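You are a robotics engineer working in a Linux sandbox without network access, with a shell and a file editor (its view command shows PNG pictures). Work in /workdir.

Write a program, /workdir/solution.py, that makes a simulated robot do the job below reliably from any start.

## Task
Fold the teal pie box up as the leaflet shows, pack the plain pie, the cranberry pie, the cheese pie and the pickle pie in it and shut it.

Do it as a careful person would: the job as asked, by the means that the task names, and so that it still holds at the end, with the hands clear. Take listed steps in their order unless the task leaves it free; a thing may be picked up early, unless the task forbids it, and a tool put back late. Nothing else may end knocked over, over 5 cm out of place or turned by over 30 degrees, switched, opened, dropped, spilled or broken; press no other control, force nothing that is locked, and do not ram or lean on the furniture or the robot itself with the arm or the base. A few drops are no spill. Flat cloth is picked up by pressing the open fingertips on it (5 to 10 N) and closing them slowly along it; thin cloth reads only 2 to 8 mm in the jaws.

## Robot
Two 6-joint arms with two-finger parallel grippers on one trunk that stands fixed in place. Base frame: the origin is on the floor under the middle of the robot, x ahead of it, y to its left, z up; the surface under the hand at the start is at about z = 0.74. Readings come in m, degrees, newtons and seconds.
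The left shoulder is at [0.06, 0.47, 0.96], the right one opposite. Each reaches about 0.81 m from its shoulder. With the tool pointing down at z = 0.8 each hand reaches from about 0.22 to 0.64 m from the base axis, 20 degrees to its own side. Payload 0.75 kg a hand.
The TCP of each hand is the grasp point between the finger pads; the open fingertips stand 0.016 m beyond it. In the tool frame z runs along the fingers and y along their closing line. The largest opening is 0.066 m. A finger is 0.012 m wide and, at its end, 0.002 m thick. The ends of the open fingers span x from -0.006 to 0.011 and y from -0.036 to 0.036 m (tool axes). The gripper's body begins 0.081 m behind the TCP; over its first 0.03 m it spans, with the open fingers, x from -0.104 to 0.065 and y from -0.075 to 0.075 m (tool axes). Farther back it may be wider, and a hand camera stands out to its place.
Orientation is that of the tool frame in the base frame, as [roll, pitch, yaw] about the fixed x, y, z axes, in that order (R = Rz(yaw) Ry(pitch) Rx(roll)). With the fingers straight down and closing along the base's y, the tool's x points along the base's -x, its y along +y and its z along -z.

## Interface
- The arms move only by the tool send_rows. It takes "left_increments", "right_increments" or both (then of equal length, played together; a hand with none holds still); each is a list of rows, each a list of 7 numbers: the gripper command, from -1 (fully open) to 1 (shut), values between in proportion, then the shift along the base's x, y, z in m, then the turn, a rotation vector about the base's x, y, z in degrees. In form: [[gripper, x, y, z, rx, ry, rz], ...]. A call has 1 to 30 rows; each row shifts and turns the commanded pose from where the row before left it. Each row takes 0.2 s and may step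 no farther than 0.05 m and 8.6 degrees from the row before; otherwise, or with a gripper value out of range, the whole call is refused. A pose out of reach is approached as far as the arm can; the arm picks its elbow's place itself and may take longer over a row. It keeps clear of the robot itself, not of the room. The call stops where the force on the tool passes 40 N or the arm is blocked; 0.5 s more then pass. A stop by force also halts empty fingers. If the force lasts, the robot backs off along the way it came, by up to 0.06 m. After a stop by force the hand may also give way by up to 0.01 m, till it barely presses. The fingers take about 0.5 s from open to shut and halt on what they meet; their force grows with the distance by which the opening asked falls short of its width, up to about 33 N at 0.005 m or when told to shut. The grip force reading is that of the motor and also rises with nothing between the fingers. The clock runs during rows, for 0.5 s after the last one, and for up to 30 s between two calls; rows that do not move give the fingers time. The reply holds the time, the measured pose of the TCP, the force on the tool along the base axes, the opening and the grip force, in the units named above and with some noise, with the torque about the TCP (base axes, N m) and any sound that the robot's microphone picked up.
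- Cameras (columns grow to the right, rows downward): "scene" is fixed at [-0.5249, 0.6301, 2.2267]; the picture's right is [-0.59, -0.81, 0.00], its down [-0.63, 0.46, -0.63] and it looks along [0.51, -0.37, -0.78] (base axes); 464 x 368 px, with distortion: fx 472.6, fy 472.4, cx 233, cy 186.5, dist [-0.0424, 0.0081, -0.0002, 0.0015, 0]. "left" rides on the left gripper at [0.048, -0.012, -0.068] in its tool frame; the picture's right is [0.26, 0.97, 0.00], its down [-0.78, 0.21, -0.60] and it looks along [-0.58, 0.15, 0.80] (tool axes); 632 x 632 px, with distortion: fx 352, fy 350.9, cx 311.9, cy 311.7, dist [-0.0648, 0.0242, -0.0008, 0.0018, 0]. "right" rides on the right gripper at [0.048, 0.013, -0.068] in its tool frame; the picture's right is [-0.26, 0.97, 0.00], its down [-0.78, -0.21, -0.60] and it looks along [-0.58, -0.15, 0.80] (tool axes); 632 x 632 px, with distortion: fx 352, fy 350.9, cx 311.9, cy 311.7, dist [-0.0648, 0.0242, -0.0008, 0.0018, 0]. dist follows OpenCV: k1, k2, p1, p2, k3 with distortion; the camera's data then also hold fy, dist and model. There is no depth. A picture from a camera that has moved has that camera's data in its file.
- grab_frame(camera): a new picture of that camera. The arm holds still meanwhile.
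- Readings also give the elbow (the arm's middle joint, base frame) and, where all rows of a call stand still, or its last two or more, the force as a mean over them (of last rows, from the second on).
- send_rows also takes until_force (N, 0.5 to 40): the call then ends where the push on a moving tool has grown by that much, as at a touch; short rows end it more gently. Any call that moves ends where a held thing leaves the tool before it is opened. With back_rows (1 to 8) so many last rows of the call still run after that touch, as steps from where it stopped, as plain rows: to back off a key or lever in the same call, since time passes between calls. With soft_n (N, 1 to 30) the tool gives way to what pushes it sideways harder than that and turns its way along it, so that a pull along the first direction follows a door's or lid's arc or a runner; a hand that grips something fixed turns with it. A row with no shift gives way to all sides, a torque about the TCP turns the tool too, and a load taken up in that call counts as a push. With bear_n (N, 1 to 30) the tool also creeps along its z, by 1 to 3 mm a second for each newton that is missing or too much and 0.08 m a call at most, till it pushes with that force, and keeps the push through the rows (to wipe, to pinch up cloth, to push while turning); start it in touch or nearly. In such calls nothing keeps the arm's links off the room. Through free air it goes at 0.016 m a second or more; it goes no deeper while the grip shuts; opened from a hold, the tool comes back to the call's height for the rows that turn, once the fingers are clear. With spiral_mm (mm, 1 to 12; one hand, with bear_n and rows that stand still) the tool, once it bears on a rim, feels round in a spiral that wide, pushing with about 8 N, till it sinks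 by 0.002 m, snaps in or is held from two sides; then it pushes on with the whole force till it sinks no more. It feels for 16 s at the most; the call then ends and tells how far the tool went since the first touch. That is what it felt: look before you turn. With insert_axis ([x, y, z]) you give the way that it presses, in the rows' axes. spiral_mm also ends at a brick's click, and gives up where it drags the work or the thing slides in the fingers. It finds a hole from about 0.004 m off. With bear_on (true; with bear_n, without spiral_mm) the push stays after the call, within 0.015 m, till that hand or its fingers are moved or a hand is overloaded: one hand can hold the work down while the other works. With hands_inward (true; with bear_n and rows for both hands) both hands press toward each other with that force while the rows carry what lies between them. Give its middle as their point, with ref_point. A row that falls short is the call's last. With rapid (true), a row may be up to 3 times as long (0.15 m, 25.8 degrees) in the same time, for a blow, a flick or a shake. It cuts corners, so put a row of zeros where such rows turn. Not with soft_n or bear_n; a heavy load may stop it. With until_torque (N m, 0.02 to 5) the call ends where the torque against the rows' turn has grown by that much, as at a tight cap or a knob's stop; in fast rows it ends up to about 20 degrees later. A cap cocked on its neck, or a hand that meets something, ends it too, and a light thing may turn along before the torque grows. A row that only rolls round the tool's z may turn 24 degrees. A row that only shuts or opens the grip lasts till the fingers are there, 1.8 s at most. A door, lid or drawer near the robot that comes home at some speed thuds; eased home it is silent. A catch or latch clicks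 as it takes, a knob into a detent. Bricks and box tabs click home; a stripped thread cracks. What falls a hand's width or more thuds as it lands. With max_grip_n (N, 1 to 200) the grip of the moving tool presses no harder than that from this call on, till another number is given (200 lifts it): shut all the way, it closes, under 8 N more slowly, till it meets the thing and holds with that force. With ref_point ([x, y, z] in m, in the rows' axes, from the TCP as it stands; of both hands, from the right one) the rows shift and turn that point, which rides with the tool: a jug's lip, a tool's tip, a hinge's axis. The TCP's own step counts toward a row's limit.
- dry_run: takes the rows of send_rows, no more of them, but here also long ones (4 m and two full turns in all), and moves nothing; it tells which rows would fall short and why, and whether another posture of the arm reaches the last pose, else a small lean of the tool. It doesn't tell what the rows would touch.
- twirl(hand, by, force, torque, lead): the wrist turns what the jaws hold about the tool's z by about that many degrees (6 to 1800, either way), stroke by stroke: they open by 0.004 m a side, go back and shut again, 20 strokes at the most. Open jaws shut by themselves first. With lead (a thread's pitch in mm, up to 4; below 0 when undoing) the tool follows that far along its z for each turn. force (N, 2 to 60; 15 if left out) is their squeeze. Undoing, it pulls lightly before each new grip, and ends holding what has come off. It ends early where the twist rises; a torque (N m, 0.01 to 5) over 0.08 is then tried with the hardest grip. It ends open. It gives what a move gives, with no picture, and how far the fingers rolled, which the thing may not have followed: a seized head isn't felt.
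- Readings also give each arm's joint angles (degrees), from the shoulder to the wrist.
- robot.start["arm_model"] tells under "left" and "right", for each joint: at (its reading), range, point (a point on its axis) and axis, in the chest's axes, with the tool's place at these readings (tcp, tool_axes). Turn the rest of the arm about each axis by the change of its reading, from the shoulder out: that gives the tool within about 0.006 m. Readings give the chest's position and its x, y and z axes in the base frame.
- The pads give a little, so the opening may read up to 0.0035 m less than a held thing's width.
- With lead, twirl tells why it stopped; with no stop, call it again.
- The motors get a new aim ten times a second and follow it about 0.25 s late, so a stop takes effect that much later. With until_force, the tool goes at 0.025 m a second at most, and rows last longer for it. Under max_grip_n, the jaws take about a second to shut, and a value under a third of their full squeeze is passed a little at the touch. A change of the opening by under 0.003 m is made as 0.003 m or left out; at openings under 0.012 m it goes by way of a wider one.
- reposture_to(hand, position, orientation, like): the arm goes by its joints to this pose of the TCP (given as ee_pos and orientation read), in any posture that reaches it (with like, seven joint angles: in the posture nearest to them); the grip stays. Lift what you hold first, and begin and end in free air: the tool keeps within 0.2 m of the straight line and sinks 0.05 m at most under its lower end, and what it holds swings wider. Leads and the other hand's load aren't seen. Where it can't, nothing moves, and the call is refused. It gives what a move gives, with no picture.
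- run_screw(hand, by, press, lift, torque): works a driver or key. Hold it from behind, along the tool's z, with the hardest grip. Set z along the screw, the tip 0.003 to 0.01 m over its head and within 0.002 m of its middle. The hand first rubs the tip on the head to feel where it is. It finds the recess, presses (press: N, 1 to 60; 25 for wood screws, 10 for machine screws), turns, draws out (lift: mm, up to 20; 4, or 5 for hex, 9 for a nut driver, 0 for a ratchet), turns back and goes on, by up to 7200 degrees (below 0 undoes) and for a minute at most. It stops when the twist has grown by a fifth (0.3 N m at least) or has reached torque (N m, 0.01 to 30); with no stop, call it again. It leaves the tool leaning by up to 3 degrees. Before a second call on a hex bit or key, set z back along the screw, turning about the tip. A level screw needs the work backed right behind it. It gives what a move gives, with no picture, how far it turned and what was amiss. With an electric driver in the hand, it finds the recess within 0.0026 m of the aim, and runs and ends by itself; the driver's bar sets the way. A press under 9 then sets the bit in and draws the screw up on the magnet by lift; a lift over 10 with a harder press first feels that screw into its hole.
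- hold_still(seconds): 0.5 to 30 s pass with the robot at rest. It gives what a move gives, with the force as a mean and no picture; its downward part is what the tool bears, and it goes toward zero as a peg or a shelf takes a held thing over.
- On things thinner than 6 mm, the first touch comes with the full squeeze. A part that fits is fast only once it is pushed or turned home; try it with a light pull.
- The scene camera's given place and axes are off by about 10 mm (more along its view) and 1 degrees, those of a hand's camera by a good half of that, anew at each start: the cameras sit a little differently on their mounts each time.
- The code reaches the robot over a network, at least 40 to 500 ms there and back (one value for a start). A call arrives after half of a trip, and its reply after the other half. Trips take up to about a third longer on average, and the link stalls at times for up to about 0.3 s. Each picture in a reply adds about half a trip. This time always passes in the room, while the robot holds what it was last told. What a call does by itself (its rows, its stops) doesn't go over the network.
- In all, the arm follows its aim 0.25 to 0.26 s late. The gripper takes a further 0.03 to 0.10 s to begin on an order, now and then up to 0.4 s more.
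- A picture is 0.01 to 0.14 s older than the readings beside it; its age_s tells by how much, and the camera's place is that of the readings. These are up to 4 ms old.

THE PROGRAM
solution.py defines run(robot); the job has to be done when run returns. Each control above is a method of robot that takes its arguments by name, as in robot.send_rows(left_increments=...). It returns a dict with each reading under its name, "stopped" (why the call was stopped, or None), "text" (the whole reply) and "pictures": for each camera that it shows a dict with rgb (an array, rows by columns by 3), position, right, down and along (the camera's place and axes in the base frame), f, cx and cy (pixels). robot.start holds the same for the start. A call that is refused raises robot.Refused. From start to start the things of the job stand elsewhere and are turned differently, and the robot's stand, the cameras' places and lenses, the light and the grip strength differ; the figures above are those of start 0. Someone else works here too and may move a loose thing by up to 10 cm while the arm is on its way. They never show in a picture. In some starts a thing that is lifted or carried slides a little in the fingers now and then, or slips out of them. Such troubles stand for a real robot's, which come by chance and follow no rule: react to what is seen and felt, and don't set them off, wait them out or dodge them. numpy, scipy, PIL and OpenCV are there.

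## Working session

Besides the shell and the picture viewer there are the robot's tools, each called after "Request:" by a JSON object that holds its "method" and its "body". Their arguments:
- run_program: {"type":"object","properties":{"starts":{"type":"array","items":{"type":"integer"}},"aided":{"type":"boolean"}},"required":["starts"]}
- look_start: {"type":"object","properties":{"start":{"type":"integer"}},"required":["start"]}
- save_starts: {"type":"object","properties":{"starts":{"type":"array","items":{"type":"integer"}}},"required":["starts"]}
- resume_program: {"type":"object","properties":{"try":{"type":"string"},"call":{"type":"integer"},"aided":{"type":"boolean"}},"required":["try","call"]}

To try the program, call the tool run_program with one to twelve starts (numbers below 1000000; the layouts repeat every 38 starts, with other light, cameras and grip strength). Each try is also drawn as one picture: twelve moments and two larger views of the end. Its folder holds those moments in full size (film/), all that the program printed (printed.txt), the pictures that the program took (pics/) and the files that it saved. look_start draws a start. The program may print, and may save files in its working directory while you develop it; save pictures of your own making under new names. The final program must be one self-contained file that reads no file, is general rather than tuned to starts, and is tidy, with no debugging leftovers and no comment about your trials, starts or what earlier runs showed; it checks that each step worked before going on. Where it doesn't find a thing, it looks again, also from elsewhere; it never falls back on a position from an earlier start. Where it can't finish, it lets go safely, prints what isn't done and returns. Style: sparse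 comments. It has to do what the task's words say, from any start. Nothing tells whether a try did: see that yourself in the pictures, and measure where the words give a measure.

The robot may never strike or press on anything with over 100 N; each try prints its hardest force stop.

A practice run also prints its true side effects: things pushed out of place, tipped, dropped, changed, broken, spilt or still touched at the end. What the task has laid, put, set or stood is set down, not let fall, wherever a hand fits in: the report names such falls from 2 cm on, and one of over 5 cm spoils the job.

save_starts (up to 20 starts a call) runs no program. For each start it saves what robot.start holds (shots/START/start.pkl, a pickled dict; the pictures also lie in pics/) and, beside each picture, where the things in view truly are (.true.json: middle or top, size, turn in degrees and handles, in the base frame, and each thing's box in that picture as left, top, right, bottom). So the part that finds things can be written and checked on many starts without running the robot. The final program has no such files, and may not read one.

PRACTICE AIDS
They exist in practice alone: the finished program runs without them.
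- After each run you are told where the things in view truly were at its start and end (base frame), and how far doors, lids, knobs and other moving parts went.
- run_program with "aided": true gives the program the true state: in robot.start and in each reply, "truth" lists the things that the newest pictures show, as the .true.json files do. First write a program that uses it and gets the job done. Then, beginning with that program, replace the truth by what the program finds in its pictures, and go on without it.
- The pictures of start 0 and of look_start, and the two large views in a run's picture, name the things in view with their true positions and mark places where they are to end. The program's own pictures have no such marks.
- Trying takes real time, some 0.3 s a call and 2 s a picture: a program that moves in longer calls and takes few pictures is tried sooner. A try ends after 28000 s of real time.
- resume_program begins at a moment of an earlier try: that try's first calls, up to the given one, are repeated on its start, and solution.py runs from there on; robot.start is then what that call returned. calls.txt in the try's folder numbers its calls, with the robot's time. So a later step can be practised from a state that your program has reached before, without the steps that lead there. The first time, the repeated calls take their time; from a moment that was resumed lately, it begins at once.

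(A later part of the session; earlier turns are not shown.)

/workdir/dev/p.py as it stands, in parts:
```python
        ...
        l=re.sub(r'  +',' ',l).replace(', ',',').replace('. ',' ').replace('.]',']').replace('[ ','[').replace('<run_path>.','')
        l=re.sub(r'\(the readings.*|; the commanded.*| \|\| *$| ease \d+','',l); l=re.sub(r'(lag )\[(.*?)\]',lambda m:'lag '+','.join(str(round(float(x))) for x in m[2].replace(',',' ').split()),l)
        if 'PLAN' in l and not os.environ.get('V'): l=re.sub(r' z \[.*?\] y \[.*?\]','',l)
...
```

```bash
cd /workdir; for s in 0 9 14 16 24 33 1; do echo "#### $s"; awk '/CKPT s7/{f=1} f' runs/075_start$s/dev.txt | grep -v CKPT | sed -E 's/ z \[.*ease [0-9]+//; s/\(the readings.*//' | cut -c1-170 | grep -v "PLAN" | tail -n 22; done
```

```text
#### 0
468 SLIDE to [340, 0] 0
479 SEE l [339, 0] 0  || lid=16 box=338,-2,-1
479 CARRY plain [434, -237, 775] [435, -241, 760]
496 CARRY cranberry [347, -236, 775] [347, -239, 760]
512 CARRY cheese [434, -326, 775] [433, -329, 760]
528 CARRY pickle [345, -324, 775] [345, -327, 760]
543 == the lid is not shut
545   moved l [-4.2 -1. ] -0.2 
547   moved r [4.5 2.3] 0.4 
567   peak side-=89 back=91 lid=92 flap=89 box=341,-8,-1 lag [-1.3 -0.1  0.7]
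575 SEE r [344, -5] -1 back=89/90 lid=91/93 flap=71/88! bear-=79/90! || bear-=90 box=342,-9,-1
575 DONE
581 END box=342,-9,-1 real 2157
#### 9
509 SLIDE to [340, 0] 0
523 SEE l [341, 1] 0  || lid=17 box=341,-1,0
523 CARRY plain [488, -260, 775] [489, -261, 760]
545 CARRY cranberry [469, -174, 775] [472, -175, 760]
549   astray the cranberry pie is not where it was
549 RECOVER <run_path>.Astray: the cranberry pie is not where it was
554 SEE l [342, 1] 0  || 
561 CARRY cranberry [456, -247, 775] [456, -248, 760]
579 CARRY cheese [402, -278, 775] [403, -278, 760]
596 CARRY pickle [384, -193, 775] [385, -192, 760]
613 == the lid is not shut
638   peak side-=89 back=91 lid=91 flap=89 box=340,-9,0 lag [-0.1 -0.1  1. ]
649 SEE r [342, -7] 0 back=91/89 lid=90/92 flap=57/88! side+=94/89! bear-=79/90! || bear-=90 box=340,-10,0
649 DONE
655 END box=340,-10,0 real 2410
#### 14
436 SLIDE to [340, 20] 0
446 SEE l [343, 23] 0  || lid=16 box=338,22,0
446 CARRY plain [457, -249, 775] [459, -246, 760]
459   moved r [-5.  -3.1] -0.2 
467 CARRY cranberry [456, -162, 775] [458, -158, 760]
487 CARRY cheese [371, -250, 775] [371, -248, 760]
502 CARRY pickle [369, -163, 775] [370, -160, 760]
521 == the lid is not shut
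524   moved l [-5.3  0.2] 0.6 
528   moved r [4.8 0. ] -0.4 
548   peak side-=89 inner=99 back=91 lid=92 flap=89 box=341,13,2 lag [-1.9 -2.5 -1.4]
557 SEE r [344, 13] 1 back=88/90 lid=92/92 flap=62/88! bear-=79/90! || bear-=90 box=342,12,1
557 DONE
561 END box=342,12,1 real 2016
#### 16
524 SLIDE to [370, 0] -8
537 SEE l [371, 3] -8  || box=367,1,-9
537 CARRY plain [236, -238, 775] [232, -240, 760]
555 CARRY cranberry [323, -249, 775] [319, -252, 760]
576 CARRY cheese [247, -151, 775] [244, -153, 760]
594 CARRY pickle [334, -163, 775] [331, -165, 760]
608 == the lid is not shut
610   moved l [-4.9 -3.4] -2.0 
613   moved r [4.5 3.9] 2.1 
633   peak back=91 lid=92 flap=89 box=367,-9,-9 lag [ 0.  -1.2 -0.7]
641 SEE r [371, -6] -9 back=90/90 lid=89/93 flap=68/88! bear-=84/90! || bear-=90 box=368,-10,-10
641 DONE
645 END box=368,-10,-10 real 2386
#### 24
489 SLIDE to [295, 80] 0
501 SEE l [296, 80] 0  || lid=17 box=301,79,0
501 CARRY plain [414, -178, 775] [420, -180, 760]
522 CARRY cranberry [400, -90, 775] [405, -93, 760]
544 CARRY cheese [328, -192, 775] [333, -195, 760]
561 CARRY pickle [312, -105, 775] [318, -108, 760]
578 == the lid is not shut
580   moved l [-3.1 -4.3] -0.4 
582   moved r [4.  5.6] 0.7 
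587   moved r [ 0.1 -6.4] 0.8 bear-=90 ridge=80 back=90 lid=69 box=302,73,1
602   peak inner=99 back=91 lid=92 wing+=95 flap=89 box=304,66,0 lag [-0.1 -2.3 -1.5]
611 SEE r [301, 68] 0 ridge=85/80! back=89/89 lid=90/93 flap=75/87! bear-=81/90! || box=305,65,0
611 DONE
615 END  real 2520
#### 33
422 SLIDE to [340, 0] 0
434 SEE l [342, 2] 0  || bear-=84 wing-=98 box=335,1,0
434 CARRY plain [382, -302, 775] [377, -301, 760]
455 CARRY cranberry [321, -240, 775] [314, -240, 760]
478 CARRY cheese [322, -364, 775] [316, -364, 760]
498 CARRY pickle [259, -303, 775] [253, -303, 760]
515 == the lid is not shut
539   peak side-=90 side+=90 ridge=80 inner=99 back=91 lid=92 flap=89 box=336,-11,-1 lag [ 2.2  1.4 -1.7]
549 SEE r [343, -10] -1 back=88/88 lid=93/95 flap=54/85! || bear-=89 box=337,-12,-1
549 DONE
552 END box=337,-12,-1 real 2195
#### 1
476 SLIDE to [340, 20] 0
487 SEE l [340, 18] 0  || box=336,13,0
487 FAILED packing the pies Astray('no way to reach the carton')
491 END lid=16 wing-=94 wing+=96 flap=58 box=336,13,0 real 1928
```

View /workdir/runs/075_start14/film.png

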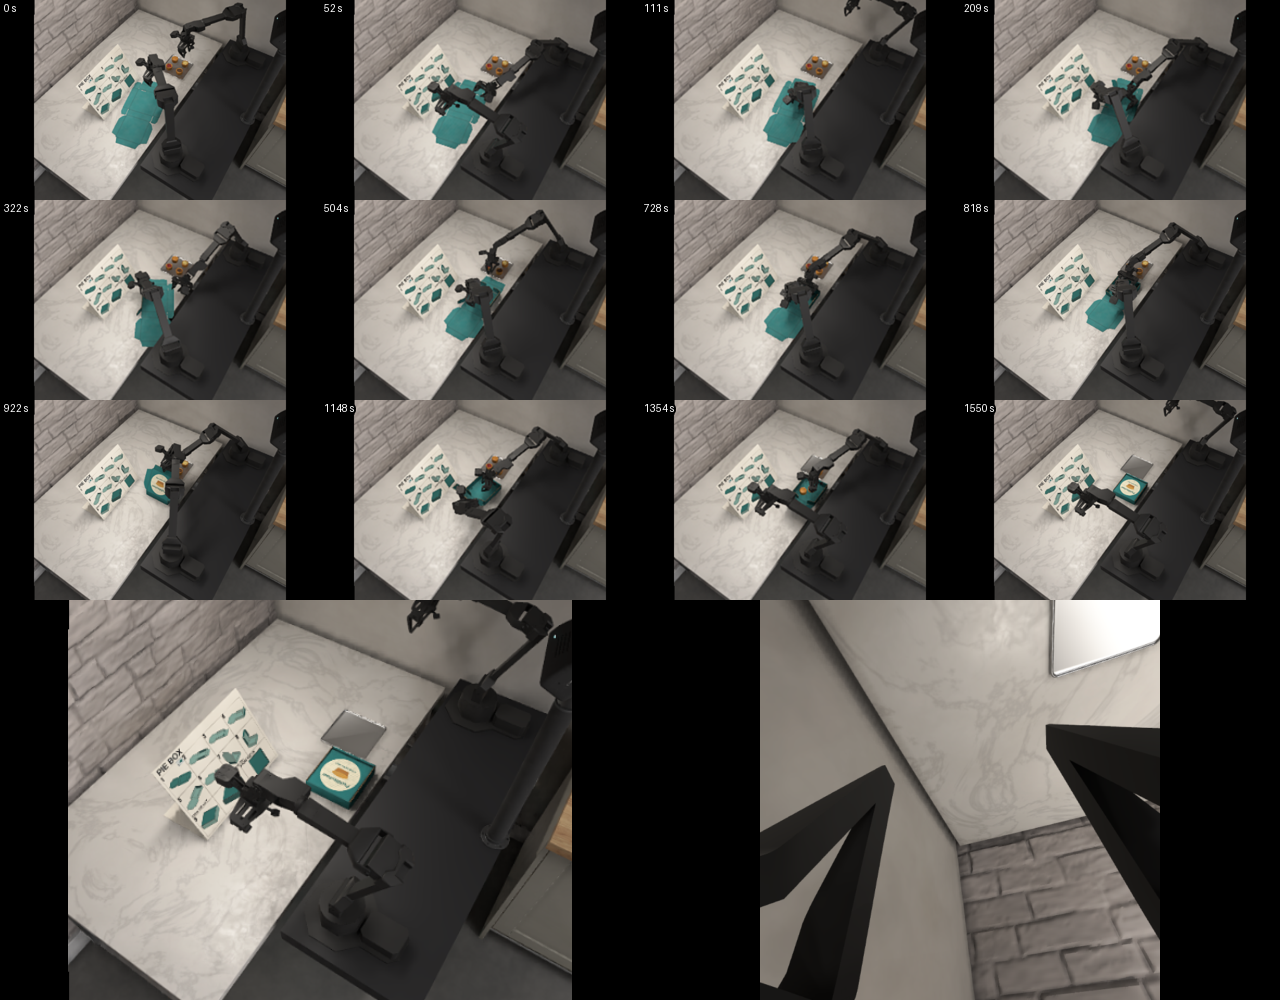

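```bash
cd /workdir && wc -l src/*.py && python3 dev/p.py 75 5 | cut -c1-260 | tail -120
```

```text
   156 src/10_geometry.py
   124 src/20_carton.py
   204 src/30_vision.py
   111 src/35_find.py
   134 src/36_things.py
   110 src/38_room.py
   265 src/40_rig.py
   215 src/50_survey.py
    62 src/55_watch.py
   406 src/60_stroke.py
   299 src/70_fold.py
    75 src/75_lid.py
   102 src/77_pies.py
    93 src/80_close.py
   178 src/90_job.py
  2534 total
#### 075_start5
48 == the side+ wall is not up
48 SLIDE to [295,80] -15
49 PLAN 0.36 l+0 at [2,49,20]
58 SEE l [316,84] -16 || box=319,86,-16
58 PLAN 2.34 l-1 at [123,67,22] hold [-39,47]
75 drive True lag 2,-2,-3 side+=31 box=316,82,-15
78 SEE l [311,80] -15 side+=12/11 fear+=0/nan bear+=0/0
78 PLAN 1.99 r-1 at [122,-64,26] hold [-38,-17]
102 peak side+=142 fear+=-16 bear+=-16 box=316,81,-15 lag 3,0,0
111 SEE r [310,82] -16 side+=87/88 fear+=-15/-15 bear+=-15/-15 || box=315,81,-15
111 == the side- wall is not up
111 SLIDE to [415,40] 32
113 PLAN 0.31 l+0 at [88,30,38]
122 SEE l [415,40] 32 || side+=87 box=421,43,32
122 PLAN 1.55 r-1 at [-121,61,21] hold [16,76]
143 drive True lag 1,0,1 side-=38 box=422,44,32
147 SEE r [420,43] 32 side-=17/16 fear-=0/0 bear-=-0/0 || box=422,45,32
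147 PLAN 1.58 r+1 at [-119,4,26] hold [16,76]
164 peak side-=146 fear-=-25 bear-=-25 lag 2,1,-3
168 SEE r [419,43] 32 side-=91/91 fear-=-30/-29 bear-=-28/-29
168 == the fear+ ear is not in
168 SLIDE to [385,60] 0
170 PLAN 0.29 l+0 at [-86,27,38]
178 SEE l [386,63] 1 || side-=90 box=390,64,1
178 PLAN 1.34 r+1 at [93,-133,31] hold [2,92]
191 peak side+=84 fear+=130 lag -4,4,1
195 SEE r [383,63] 1 fear+=78/77 || side+=83 box=389,64,1
195 == the fear- ear is not in
195 PLAN 0.75 r-1 at [-102,-116,34] hold [2,92]
201 peak side-=92 fear-=140 box=389,65,1 lag 2,-3,-1
205 SEE r [386,63] 1 fear-=84/83 || side-=85
205 == the front wall is not locked
205 PLAN 0.92 r-1 at [52,-171,32]
208 PLAN 0.42 l+0 at [90,6,37]
229 SEE r [385,66] 0 front=18/18 ridge=2/1 inner=1/1 || side+=88 box=390,66,0
229 PLAN 0.80 r-1 at [6,-169,42] hold [2,33]
245 peak side+=82 fear-=90 front=91 ridge=7 inner=6 box=390,67,1 lag 0,-2,-1
258 SEE r [384,68] 1 front=49/50 ridge=7/1! inner=-4/1! || fear-=83 fear+=80
258 SLIDE to [385,40] -8
261 PLAN 0.24 l+0 at [-89,27,38]
271 SEE l [385,43] -9 || front=49 box=388,43,-9
271 PLAN 0.95 r+1 at [3,-190,40] hold [1,56]
298 SEE r [385,43] -8 front=53/53 ridge=40/37 inner=0/3 || side+=86 fear-=84 fear+=84 box=388,44,-8
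298 PLAN 0.65 r-1 at [-3,-154,72] hold [1,56]
314 ! stopped in row 3 (right hand): the held thing left the tool
324 ! stopped in row 4 (left hand): the force on the tool passed its limit at 40 N 
324 RECOVER Astray: stopped in row 4 (left hand): the force on the tool passed its limit at 40 N 
338 SEE l [385,43] -9 front=89/90 ridge=87/70! inner=102/108! || side-=90 side+=89 box=388,43,-9
338 RECOVER Astray: no way to reach the carton
346 SEE l [386,44] -9 front=87/90 inner=107/108 fear-=85/90! || fear-=90
346 RECOVER Astray: no way to reach the carton
357 SEE l [386,44] -9 front=88/90 inner=107/108
357 RECOVER Astray: no way to reach the carton
371 SEE l [386,44] -9 front=88/90 inner=107/108
371 RECOVER Astray: no way to reach the carton
382 SEE l [386,44] -9 front=87/90 inner=107/108
382 RECOVER Astray: no way to reach the carton
389 SEE l [386,44] -9 front=87/90 inner=107/108
389 FAILED locking the front wall Trouble('the front wall is not locked')
393 END box=388,43,-9 real 2015
```

```bash
cd /workdir && cat src/10_geometry.py src/20_carton.py src/40_rig.py
```

```text
"""Folds the teal pie box, packs the four pies and shuts the lid.

Lengths are in mm and angles in degrees unless a name says otherwise. Poses are 4x4 matrices.
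The box frame has its origin on the table under the middle of the floor panel and y towards the lid.
"""
import copy
import re
from collections import namedtuple
from itertools import islice, product

import cv2
import numpy as np
from scipy.ndimage import map_coordinates
from scipy.optimize import linear_sum_assignment
from scipy.spatial.transform import Rotation

TABLE = 740.0
HANDS = ("left", "right")
X, Y, Z = np.eye(3)


class Trouble(Exception):
    """A step did not work and could not be mended."""


class Astray(Trouble):
    """A move was cut short, or things are not as expected: the step has to be begun anew."""


def vec(*a):
    return np.array(a, float)


def unit(v):
    v = np.asarray(v, float)
    return v / (np.linalg.norm(v, axis=-1, keepdims=True) + 1e-12)


def sin(a):
    return np.sin(np.radians(a))


def cos(a):
    return np.cos(np.radians(a))


def atan(y, x):
    return np.degrees(np.arctan2(y, x))


def lattice(*axes):
    return np.stack(np.meshgrid(*axes, indexing="ij"), -1).reshape(-1, len(axes))


def wrap(a):
    return (a + 180.0) % 360.0 - 180.0


def rot(v):
    return cv2.Rodrigues(np.radians(np.asarray(v, float)))[0]


def rotvec(R):
    return Rotation.from_matrix(R[:3, :3]).as_rotvec(degrees=True)


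def pose(p=(0, 0, 0), R=np.eye(3)):
    T = np.eye(4)
    T[:3, :3], T[:3, 3] = R, p
    return T


def inv(T):
    return pose(-T[:3, :3].T @ T[:3, 3], T[:3, :3].T)


def apply(T, p):
    return np.asarray(p, float) @ T[:3, :3].T + T[:3, 3]


def about(point, v):
    R = rot(v)
    return pose(point - R @ point, R)


def nudge(d):
    return pose(d[:3], rot(d[3:]))


def blend(A, B, t):
    return pose(A[:3, 3] * (1 - t) + B[:3, 3] * t, rot(rotvec(B[:3, :3] @ A[:3, :3].T) * t) @ A[:3, :3])


def aim(along, x_hint):
    """The tool orientation whose fingers point along a direction, with its x as near as can be to x_hint."""
    z = unit(along)
    y = unit(np.cross(z, x_hint))
    return np.stack([np.cross(y, z), y, z], 1)


def slant(heading, tilt):
    return vec(sin(tilt) * cos(heading), sin(tilt) * sin(heading), -cos(tilt))


# ---------------------------------------------------------------- arm kinematics

SHOULDER = {"left": vec(60, 470, 960), "right": vec(60, -470, 960)}
JOINT_SIGN = {"left": vec(-1, 1, 1, -1, 1, -1), "right": np.ones(6)}
JOINT_LOW, JOINT_HIGH = vec(-175, -104, 2, -175, -105, -175), vec(175, 70, 178, 175, 126, 175)
JOINT_AXES = (Z, Y, Y, Z, Y, Z)
LINKS = (vec(0, 0, 0), vec(0, 0, 0), vec(59.55, 0, 300), vec(0, 0, 200), vec(0, 0, 100), vec(0, 0, 104.7))
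FLANGE_TO_TCP = 95.0
UPPER_ARM, FOREARM, WRIST_TO_TCP = float(np.hypot(59.55, 300)), 300.0, 199.7


def chain(hand, q):
    """The frames of the six joints and of the TCP."""
    T, frames = pose(SHOULDER[hand]), []
    for link, axis, angle in zip(LINKS, JOINT_AXES, q):
        T = T @ pose(link, rot(axis * angle))
        frames.append(T)
    return frames + [T @ pose(Z * FLANGE_TO_TCP)]


def forward(hand, q):
    return chain(hand, q)[-1]


def jacobian(hand, q):
    """TCP shift (mm) and turn (rad) for each joint's turn (rad)."""
    frames = chain(hand, q)
    axes = np.array([T[:3, :3] @ a for T, a in zip(frames, JOINT_AXES)])
    arms = frames[-1][:3, 3] - np.array([T[:3, 3] for T in frames[:6]])
    return np.vstack([np.cross(axes, arms).T, axes.T])


def inverse(hand, T, near=None):
    """Joint angles for a TCP pose, limits not applied; with near, the wrist posture closest to it."""
    w = T[:3, 3] - WRIST_TO_TCP * T[:3, 2] - SHOULDER[hand]
    d = min(np.linalg.norm(w), UPPER_ARM + FOREARM - 1e-6)
    bend = np.degrees(np.arccos(np.clip((d * d - UPPER_ARM ** 2 - FOREARM ** 2) / (2 * UPPER_ARM * FOREARM), -1, 1)))
    offset = atan(59.55, 300)
    q1 = atan(w[1], w[0])
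    q2 = atan(np.hypot(w[0], w[1]), w[2]) - atan(FOREARM * sin(bend), UPPER_ARM + FOREARM * cos(bend)) - offset
    q3 = bend + offset
    W = (rot(Z * q1) @ rot(Y * (q2 + q3))).T @ T[:3, :3]
    q = vec(q1, q2, q3, atan(W[1, 2], W[0, 2]), atan(np.hypot(W[0, 2], W[1, 2]), W[2, 2]), atan(W[2, 1], -W[2, 0]))
    if near is None:
        return q
    options = [near + wrap(o - near) for o in (q, q * [1, 1, 1, 1, -1, 1] + [0, 0, 0, 180, 0, 180])]
    return min(options, key=lambda o: np.abs(o - near).sum())


def joint_margin(q):
    """Degrees left before a joint limit or the stretched elbow."""
    return min((q - JOINT_LOW).min(), (JOINT_HIGH - q).min(), q[2] - 24.0)
# ---------------------------------------------------------------- the carton

CARD = 2.7


def _mirrored(half):
    return half + [(-x, y) for x, y in reversed(half)]


# name: parent, a point on the crease, the axis that folds it up, outline in the flat blank
PANELS = {
    "floor": (None, (0, 0), Z, _mirrored([(86.5, -91.5), (86.5, 91.5)])),
    "front": ("floor", (0, -91.6), -X, _mirrored([(88.3, -136.7), (88.3, -100), (86.5, -91.5)])),
    "ridge": ("front", (0, -136.7), -X, _mirrored([(84.1, -143.5), (84.4, -136.7)])),
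    "inner": ("ridge", (0, -143.5), -X, _mirrored([(81.6, -185.3), (84.1, -143.5)])),
    "back": ("floor", (0, 91.5), X, _mirrored([(86.5, 91.5), (86.5, 136.4)])),
    "lid": ("back", (0, 136.4), X, _mirrored([(82.1, 136.4), (82.1, 309.6)])),
    "flap": ("lid", (0, 309.6), X, _mirrored([(77, 309.6), (65, 346.2)])),
}
SIGN = {1: "+", -1: "-"}
for _s, _n in SIGN.items():
    for _name, _parent, _pivot, _axis, _outline in (
        ("side", "floor", (86.5, 0), -_s * Y, [(86.5, -88.3), (131.85, -88.3), (131.85, 88.3), (86.5, 88.3)]),
        ("fear", "side" + _n, (110, -88.3), -X, [(90.5, -145.6), (120, -145.6), (130.1, -126), (130.1, -88.3), (90.5, -88.3)]),
        ("bear", "side" + _n, (110, 88.3), X, [(90.2, 88.3), (129.8, 88.3), (129.8, 121.5), (120, 141.8), (90.2, 141.8)]),
        ("wing", "lid", (82.1, 223), -_s * Y,
         [(82.1, 143.5), (89, 145.3), (96, 149.6), (105, 159), (118.7, 183), (118.7, 290), (82.1, 303)]),
        ("tab", "inner", (48, -185.3), Z, [(31.5, -188.3), (64, -188.3), (65.5, -185.3), (30, -185.3)]),
    ):
        PANELS[_name + _n] = (_parent, (_s * _pivot[0], _pivot[1]), _axis, [(_s * x, y) for x, y in _outline][::_s])
NAMES = list(PANELS)
CREASES = [n for n in NAMES if n != "floor" and not n.startswith("tab")]
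OUTLINES = [np.array(PANELS[n][3], float) for n in NAMES]


def _moves(crease, name):
    return name is not None and (name == crease or _moves(crease, PANELS[name][0]))


MOVED_BY = np.array([[_moves(c, n) for c in CREASES] for n in NAMES])


def _edge_samples(step=3.5):
    points, normals, owner = [], [], []
    for i, outline in enumerate(OUTLINES):
        for a, b in zip(outline, np.roll(outline, -1, 0)):
            length = np.linalg.norm(b - a)
            for t in np.linspace(2, length - 2, max(int(length / step), 1)) if length > 6 else ():
                points.append([*(a + (b - a) * t / length), 0])
                normals.append(vec(b[1] - a[1], a[0] - b[0], 0) / length)
                owner.append(i)
    return np.array(points), np.array(normals), np.array(owner)


EDGE_POINTS, EDGE_NORMALS, EDGE_OWNER = _edge_samples()
EDGE_LINES = [np.c_[n := unit((np.roll(o, -1, 0) - o)[:, ::-1] * [1, -1]), -(n * o).sum(1)] for o in OUTLINES]
EDGE_CUT = ~np.any([((EDGE_POINTS + EDGE_NORMALS)[:, :2] @ k[:, :2].T + k[:, 2] < 0).all(1) for k in EDGE_LINES], 0)


class Carton:
    """Where the box lies, how far each crease is folded and where in it the pies stand."""

    def __init__(self, x, y, yaw, angles=None):
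        self.T = pose((x, y, TABLE), rot(Z * yaw))
        self.angles = dict.fromkeys(CREASES, 0.0) | (angles or {})
        self.shape, self.cargo = None, ()

    def bent(self, angles=None):
        twin = Carton(0, 0, 0, self.angles | (angles or {}))
        twin.T, twin.cargo = self.T.copy(), self.cargo
        return twin

    def moved(self, T):
        twin = self.bent()
        twin.T = T
        return twin

    def holding(self, top):
        twin = self.bent()
        twin.cargo += (top,)
        return twin

    @property
    def yaw(self):
        return atan(self.T[1, 0], self.T[0, 0])

    def at(self, *p):
        return apply(self.T, vec(*p))

    def way(self, *v):
        return self.T[:3, :3] @ vec(*v)

    def frames(self):
        """For each panel, the map from the flat blank's mid-plane to the room."""
        if self.shape is None:
            self.shape = {}
            for name, (parent, pivot, axis, _) in PANELS.items():
                self.shape[name] = pose(Z * CARD / 2) if parent is None else \
                    self.shape[parent] @ about(vec(*pivot, 0), axis * self.angles.get(name, 0.0))
        return {name: self.T @ T for name, T in self.shape.items()}

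    def lying(self):
        """The panels that lie on the table."""
        return [name for (name, T), outline in zip(self.frames().items(), OUTLINES)
                if (outline @ T[2, :2] + T[2, 3]).max() < TABLE + 9]

    def outline(self):
        """Points along the edges of all panels."""
        F = np.array(list(self.frames().values()))[EDGE_OWNER[::3]]
        return np.einsum("nij,nj->ni", F[:, :3, :3], EDGE_POINTS[::3]) + F[:, :3, 3]

    def point(self, name, x, y, z=0.0):
        return apply(self.frames()[name], vec(x, y, z))


def first_hit(frames, origin, rays):
    """How far along each ray the nearest panel lies; inf for none."""
    best = np.full(len(rays), np.inf)
    for T, lines in zip(frames, EDGE_LINES):
        o, d = (origin - T[:3, 3]) @ T[:3, :3], T[:3, :3].T @ rays.T
        t = (vec(CARD / 2, -CARD / 2)[:, None] - o[2]) / np.where(np.abs(d[2]) < 1e-9, 1e-9, d[2])
        inside = ((lines[:, :2] @ d[:2])[:, None] * t + (lines[:, :2] @ o[:2] + lines[:, 2])[:, None, None] < 0).all(0)
        best = np.minimum(best, np.where(inside & (t > 0), t, np.inf).min(0))
    return best
# ---------------------------------------------------------------- the arms

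FRICTION, LOAD_FRICTION = vec(0.15, 0.21, 0.26, 0.2, 0.17, 0.18), vec(0, 0.08, 0.065, 0, 0, 0)
SAG = vec(0, 0.146, 0.143, 0.6, 0.4, 0)
STIFFNESS = vec(1.05, 6.0, 4.5, 0.8, 1.4, 0.4)  # N m a degree
MOST_STRAIN = 6.4
NO_FORCE, FULL_FORCE = np.zeros(3), 200.0
ROUND = np.array([(cos(a), sin(a), 0) for a in range(0, 360, 30)])
MASSES = ((1, vec(20, 0, 200), 0.8), (2, vec(0, 0, 120), 0.4), (3, vec(0, 0, 60), 0.4), (4, vec(0, 0, 50), 0.2),
          (5, vec(-10, 0, -10), 0.6))
ARM_SD = np.r_[1.0, 1.0, 1.0, 2.5, 2.5, 2.5, 0.12, 0.2, 0.4, 0.4]


def gravity_torque(hand, q):
    """What the arm's weight puts on joints 2 to 5, in N m."""
    frames = chain(hand, q)
    torque = np.zeros(6)
    for link, centre, mass in MASSES:
        p = apply(frames[link], centre)
        for j in range(1, link + 1):
            r, axis = p - frames[j][:3, 3], frames[j][:3, :3] @ JOINT_AXES[j]
            torque[j] += mass * 9.81e-3 * (r[0] * axis[1] - r[1] * axis[0])
    return torque[1:5]


def lead(hand, q, lean, strain=0.0):
    """How far the command has to be ahead of the joints, given the way (-1 to 1) each one last moved and their strain."""
    load = np.r_[0, gravity_torque(hand, q), 0]
    return lean * (FRICTION + LOAD_FRICTION * np.abs(load - strain * STIFFNESS)) - SAG * load + strain


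def joint_error(errors, torque):
    return errors[:6] + np.r_[0, errors[6:] * torque, 0]


def strain_of(hand, q, point, push):
    """How far the joints yield when a point of the tool gives a push, or as much of it as the first joint can bear."""
    lever = forward(hand, q)[:3, :3] @ point
    strain = jacobian(hand, q).T @ np.r_[push, np.cross(lever, push)] / 1000 / STIFFNESS
    return strain / max(abs(strain[0]) / MOST_STRAIN, 1)


def fingertip(opening, finger=0):
    """The end of a finger's pad (finger 1 or -1) or the point midway between the two (0), in the tool frame."""
    return vec(TIP_X, finger * opening / 2, TIP_Z)


class Arm:
    """One arm: its readings, its command and what is known of its errors. Poses are true ones unless called read."""

    def __init__(self, hand, reply):
        self.hand = hand
        self.errors, self.mount, self.finger, self.braced = np.zeros(10), NOMINAL_MOUNT[hand], 0, False
        self.update(reply)
        self.aimed, self.lean, self.strain, self.grip, self.push = self.joints, np.zeros(6), np.zeros(6), MAX_OPEN, NO_FORCE
        self.command = self.joints + 0.75 * lead(hand, self.joints, 0)

    def update(self, reply):
        h = self.hand
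        self.read = pose(np.asarray(reply[h + "_ee_pos"]) * 1000,
                         Rotation.from_euler("xyz", reply[h + "_orientation"], degrees=True).as_matrix())
        self.joints = inverse(h, self.read, np.delete(reply[h + "_joint angles"], 2) * JOINT_SIGN[h])
        self.opening = reply[h + "_grip_width"] * 1000
        self.force = np.asarray(reply[h + "_force"], float)

    def error_at(self, q):
        return joint_error(self.errors, gravity_torque(self.hand, q))

    def pose_at(self, q):
        return forward(self.hand, q + self.error_at(q))

    def joints_for(self, T, near=None):
        q = inverse(self.hand, T, near)
        return q - self.error_at(q)

    @property
    def T(self):
        return self.pose_at(self.joints)

    @property
    def goal(self):
        return self.pose_at(self.aimed)

    def tip(self, finger=0):
        return apply(self.T, fingertip(self.opening, finger))

    @property
    def lag(self):
        """How far the working fingertip is short of where it was sent."""
        return apply(self.goal - self.T, fingertip(self.grip, self.finger))

    def cover(self, view, own):
        """Marks what this arm hides in a picture."""
        for finger in (-1, 1):
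            view.hide(apply(self.T, finger_points(self.opening, (finger,))), 5 if own else 9)
        if not own:
            centres, radii = body(self.hand, self.joints + self.error_at(self.joints), self.opening)
            for centre, radius in zip(centres[0, :len(BALLS)], radii):
                view.hide(centre + (radius + 4) * ROUND @ view.T[:3, :3].T, 3)

    def give(self, way):
        """How many mm the fingertip yields in a direction for each newton along it."""
        strain = strain_of(self.hand, self.joints, fingertip(self.grip, self.finger), way)
        return 1000 * np.radians(strain @ (strain * STIFFNESS))

    def row(self, q, grip, push):
        """The next row towards joint angles q, leading each joint by its friction, its sag and the push it is to give."""
        strain = strain_of(self.hand, q, fingertip(grip, self.finger), push)
        A = forward(self.hand, self.command)
        self.braced = self.braced and q is self.aimed
        if self.braced:
            self.command = self.command + strain - self.strain
        else:
            self.lean = np.clip(self.lean + (q - self.aimed + 0.25 * (strain - self.strain)) / 0.06, -1, 1)
            self.command = q + lead(self.hand, q, self.lean, strain)
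        self.aimed, self.grip, self.push, self.strain = q, grip, push, strain
        B = forward(self.hand, self.command)
        return [float(v) for v in (np.clip(1 - 2 * grip / MAX_OPEN, -1, 1), *(B[:3, 3] - A[:3, 3]) / 1000,
                                   *rotvec(B[:3, :3] @ A[:3, :3].T))]

    def brace(self, reading):
        """While the tool stands on something: from the next row on it bears down with a given force reading."""
        self.braced = True
        self.strain = self.strain - strain_of(self.hand, self.aimed, fingertip(self.grip), Z * np.clip(self.force[2] - reading, -9, 9))

    def commands(self, Q, pushes, finger=0):
        """What the joints will be told for true joint angles at which the tool gives pushes."""
        point, bias = fingertip(40, finger), lead(self.hand, Q[len(Q) // 2], 0) - self.error_at(Q[len(Q) // 2])
        slack = 1 + LOAD_FRICTION * STIFFNESS
        return np.array([q + bias + (slack * strain_of(self.hand, q, point, push) if push.any() else 0) for q, push in zip(Q, pushes)])

    def recount(self):
        """In free air: takes what is believed of the command from where the joints came to rest."""
        self.aimed, self.strain, self.braced = self.joints, np.zeros(6), False
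        self.command = self.joints + lead(self.hand, self.joints, self.lean)


class Rig:
    """Both arms and the cameras."""

    def __init__(self, robot):
        self.robot = robot
        self.arms = {h: Arm(h, robot.start) for h in HANDS}
        self.heard, self.last_views = "", {}

    def __getitem__(self, hand):
        return self.arms[hand]

    def take(self, reply):
        for arm in self.arms.values():
            arm.update(reply)
        self.heard += " ".join(line for line in reply["text"].splitlines() if "sound" in line or "heard" in line)
        if reply["stopped"]:
            for arm in self.arms.values():
                arm.lean, arm.push = np.zeros(6), NO_FORCE
                arm.recount()
        return reply["stopped"]

    def play(self, tracks, carrying=False, **options):
        """Plays lists of (joint angles, opening, push), one item a row, on one or both arms."""
        for hand, arm in self.arms.items():
            if hand not in tracks and arm.lean.any() and not arm.push.any():
                arm.lean = np.zeros(6)
                tracks = tracks | {hand: [(arm.aimed, arm.grip, NO_FORCE)]}
        count = max(map(len, tracks.values()))
        tracks = {h: t + t[-1:] * (count - len(t)) for h, t in tracks.items()}
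        done = 0
        while done < count:
            rows, items, commands = {h + "_increments": [] for h in tracks}, [], {}
            while done < count and len(items) < 28:
                commands[done] = [arm.command for arm in self.arms.values()]
                steps = [vec(*self[h].row(*t[done])) for h, t in tracks.items()]
                parts = min(int(max(max(np.linalg.norm(r[1:4]) / 0.04, np.linalg.norm(r[4:]) / 8) for r in steps)) + 1, 3)
                for listed, r in zip(rows.values(), steps):
                    listed += [np.r_[r[0], r[1:] / parts].tolist()] * parts
                items, done = items + [done] * parts, done + 1
            reply = self.robot.send_rows(**rows, **options)
            stopped, short = self.take(reply), re.search(r"out of reach.*?row (\d+).*", reply["text"])
            if short and not stopped:
                for arm, command in zip(self.arms.values(), commands[items[int(short[1]) - 1]]):
                    arm.aimed, arm.push, arm.strain, arm.command = arm.joints, NO_FORCE, np.zeros(6), command
                raise Astray(short[0])
            if stopped and (carrying or "left the tool" not in stopped):
                raise Astray(stopped)
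            row = re.search(r"row (\d+)", stopped or "")
            if row:
                done = items[min(max(int(row[1]) - 1, 1), len(items) - 1)] + (len(set(items)) == 1)

    def track(self, hand, stops, grip=None, step=6.0, turn=3.0, start=None):
        """Rows along straight lines through the stops, each a pose or a pose and a push (N)."""
        arm = self[hand]
        grip = arm.grip if grip is None else grip
        q, _, F = start or (arm.aimed, grip, arm.push)
        A, track = arm.pose_at(q) @ pose(Z * TIP_Z), []
        for stop in stops:
            B, G = stop if isinstance(stop, tuple) else (stop, NO_FORCE)
            B = B @ pose(Z * TIP_Z)
            count = int(np.ceil(max(np.linalg.norm((B - A)[:3, 3]) / step, np.linalg.norm(rotvec(B @ inv(A))) / turn,
                                    np.linalg.norm(G - F) / 5, 1e-3)))
            for t in np.arange(1, count + 1) / count:
                q = arm.joints_for(blend(A, B, t) @ pose(-Z * TIP_Z), q)
                track.append((q, grip, F + (G - F) * t))
            A, F = B, G
        return track

    def swing(self, hand, stations, grip=None, step=4.0):
        """Rows along straight lines in joint space."""
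        arm = self[hand]
        grip = arm.grip if grip is None else grip
        a, track = arm.aimed, []
        for b in stations:
            far = np.linalg.norm(forward(hand, b)[:3, 3] - forward(hand, a)[:3, 3])
            turn = np.linalg.norm(rotvec(forward(hand, b) @ inv(forward(hand, a))))
            count = int(np.ceil(max(np.abs((b - a) * [1.3, 1.3, 1, 0.7, 0.8, 0.7]).max(), far / 7, turn * 0.7, 1e-3) / step))
            track += [(a + (b - a) * k / count, grip, NO_FORCE) for k in range(1, count + 1)]
            a = b
        before = track[-2][0] if len(track) > 1 else arm.aimed
        return track[:-1] + [(before + (a - before) * t, grip, NO_FORCE) for t in (0.6, 0.9, 1)]

    def move(self, hand, poses, grip=None, step=6.0, turn=3.0, **options):
        self.play({hand: self.track(hand, poses, grip, step, turn)}, **options)

    def grip(self, hand, opening, rows=2, **options):
        self.play({hand: [(self[hand].aimed, opening, self[hand].push)] * rows}, **options)

    def look(self, camera):
        view = View(self.robot.grab_frame(camera=camera)["pictures"][camera])
        if camera in HANDS:
            view.T = self[camera].T @ self[camera].mount
        for arm in self.arms.values():
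            arm.cover(view, arm.hand == camera)
        self.last_views[camera] = view
        return view


def solve_arms(sightings, mounts, carton):
    """Joint errors, camera mounts and the blank's place that best explain the sightings (hand, joints, pose, covariance)."""
    floor = np.diag(vec(0.4, 0.4, 0.4, 0.07, 0.07, 0.07) ** 2)
    torques = [gravity_torque(h, q) for h, q, _, _ in sightings]
    roots = [np.linalg.cholesky(np.linalg.inv(cov + floor)).T for _, _, _, cov in sightings]

    def parts(x):
        arms = {h: (x[16 * i:16 * i + 10], x[16 * i + 10:16 * i + 16]) for i, h in enumerate(HANDS)}
        return arms, pose(carton.T[:3, 3] + [x[32], x[33], 0], rot(Z * x[34]) @ carton.T[:3, :3])

    def misses(x):
        arms, B = parts(x)
        out = []
        for (h, q, relative, _), torque, root in zip(sightings, torques, roots):
            seen, told = B @ relative, forward(h, q + joint_error(arms[h][0], torque)) @ mounted(h, arms[h][1])
            out.append(root @ np.r_[seen[:3, 3] - told[:3, 3], rotvec(seen[:3, :3] @ told[:3, :3].T)])
        priors = [np.r_[arms[h][0] / ARM_SD, np.linalg.cholesky(mounts[h][1]).T @ (arms[h][1] - mounts[h][0])] for h in HANDS]
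        return np.concatenate(out + priors + [x[32:] / 100])

    x = np.r_[np.zeros(10), mounts["left"][0], np.zeros(10), mounts["right"][0], 0, 0, 0]
    n = 6 * len(sightings)
    for attempt in range(6):
        r = misses(x)
        J = np.stack([(misses(x + 1e-3 * e) - r) / 1e-3 for e in np.eye(len(x))], 1)
        w = np.ones(len(r))
        if attempt > 1:
            w[:n] = np.repeat(1 / (1 + (r[:n].reshape(-1, 6) ** 2).sum(1) / 30), 6)
        x -= np.linalg.solve(J.T @ (J * w[:, None]), J.T @ (w * r))
    arms, B = parts(x)
    return arms, Carton(B[0, 3], B[1, 3], atan(B[1, 0], B[0, 0])), np.linalg.norm(misses(x)[:n].reshape(-1, 6), axis=1)
```

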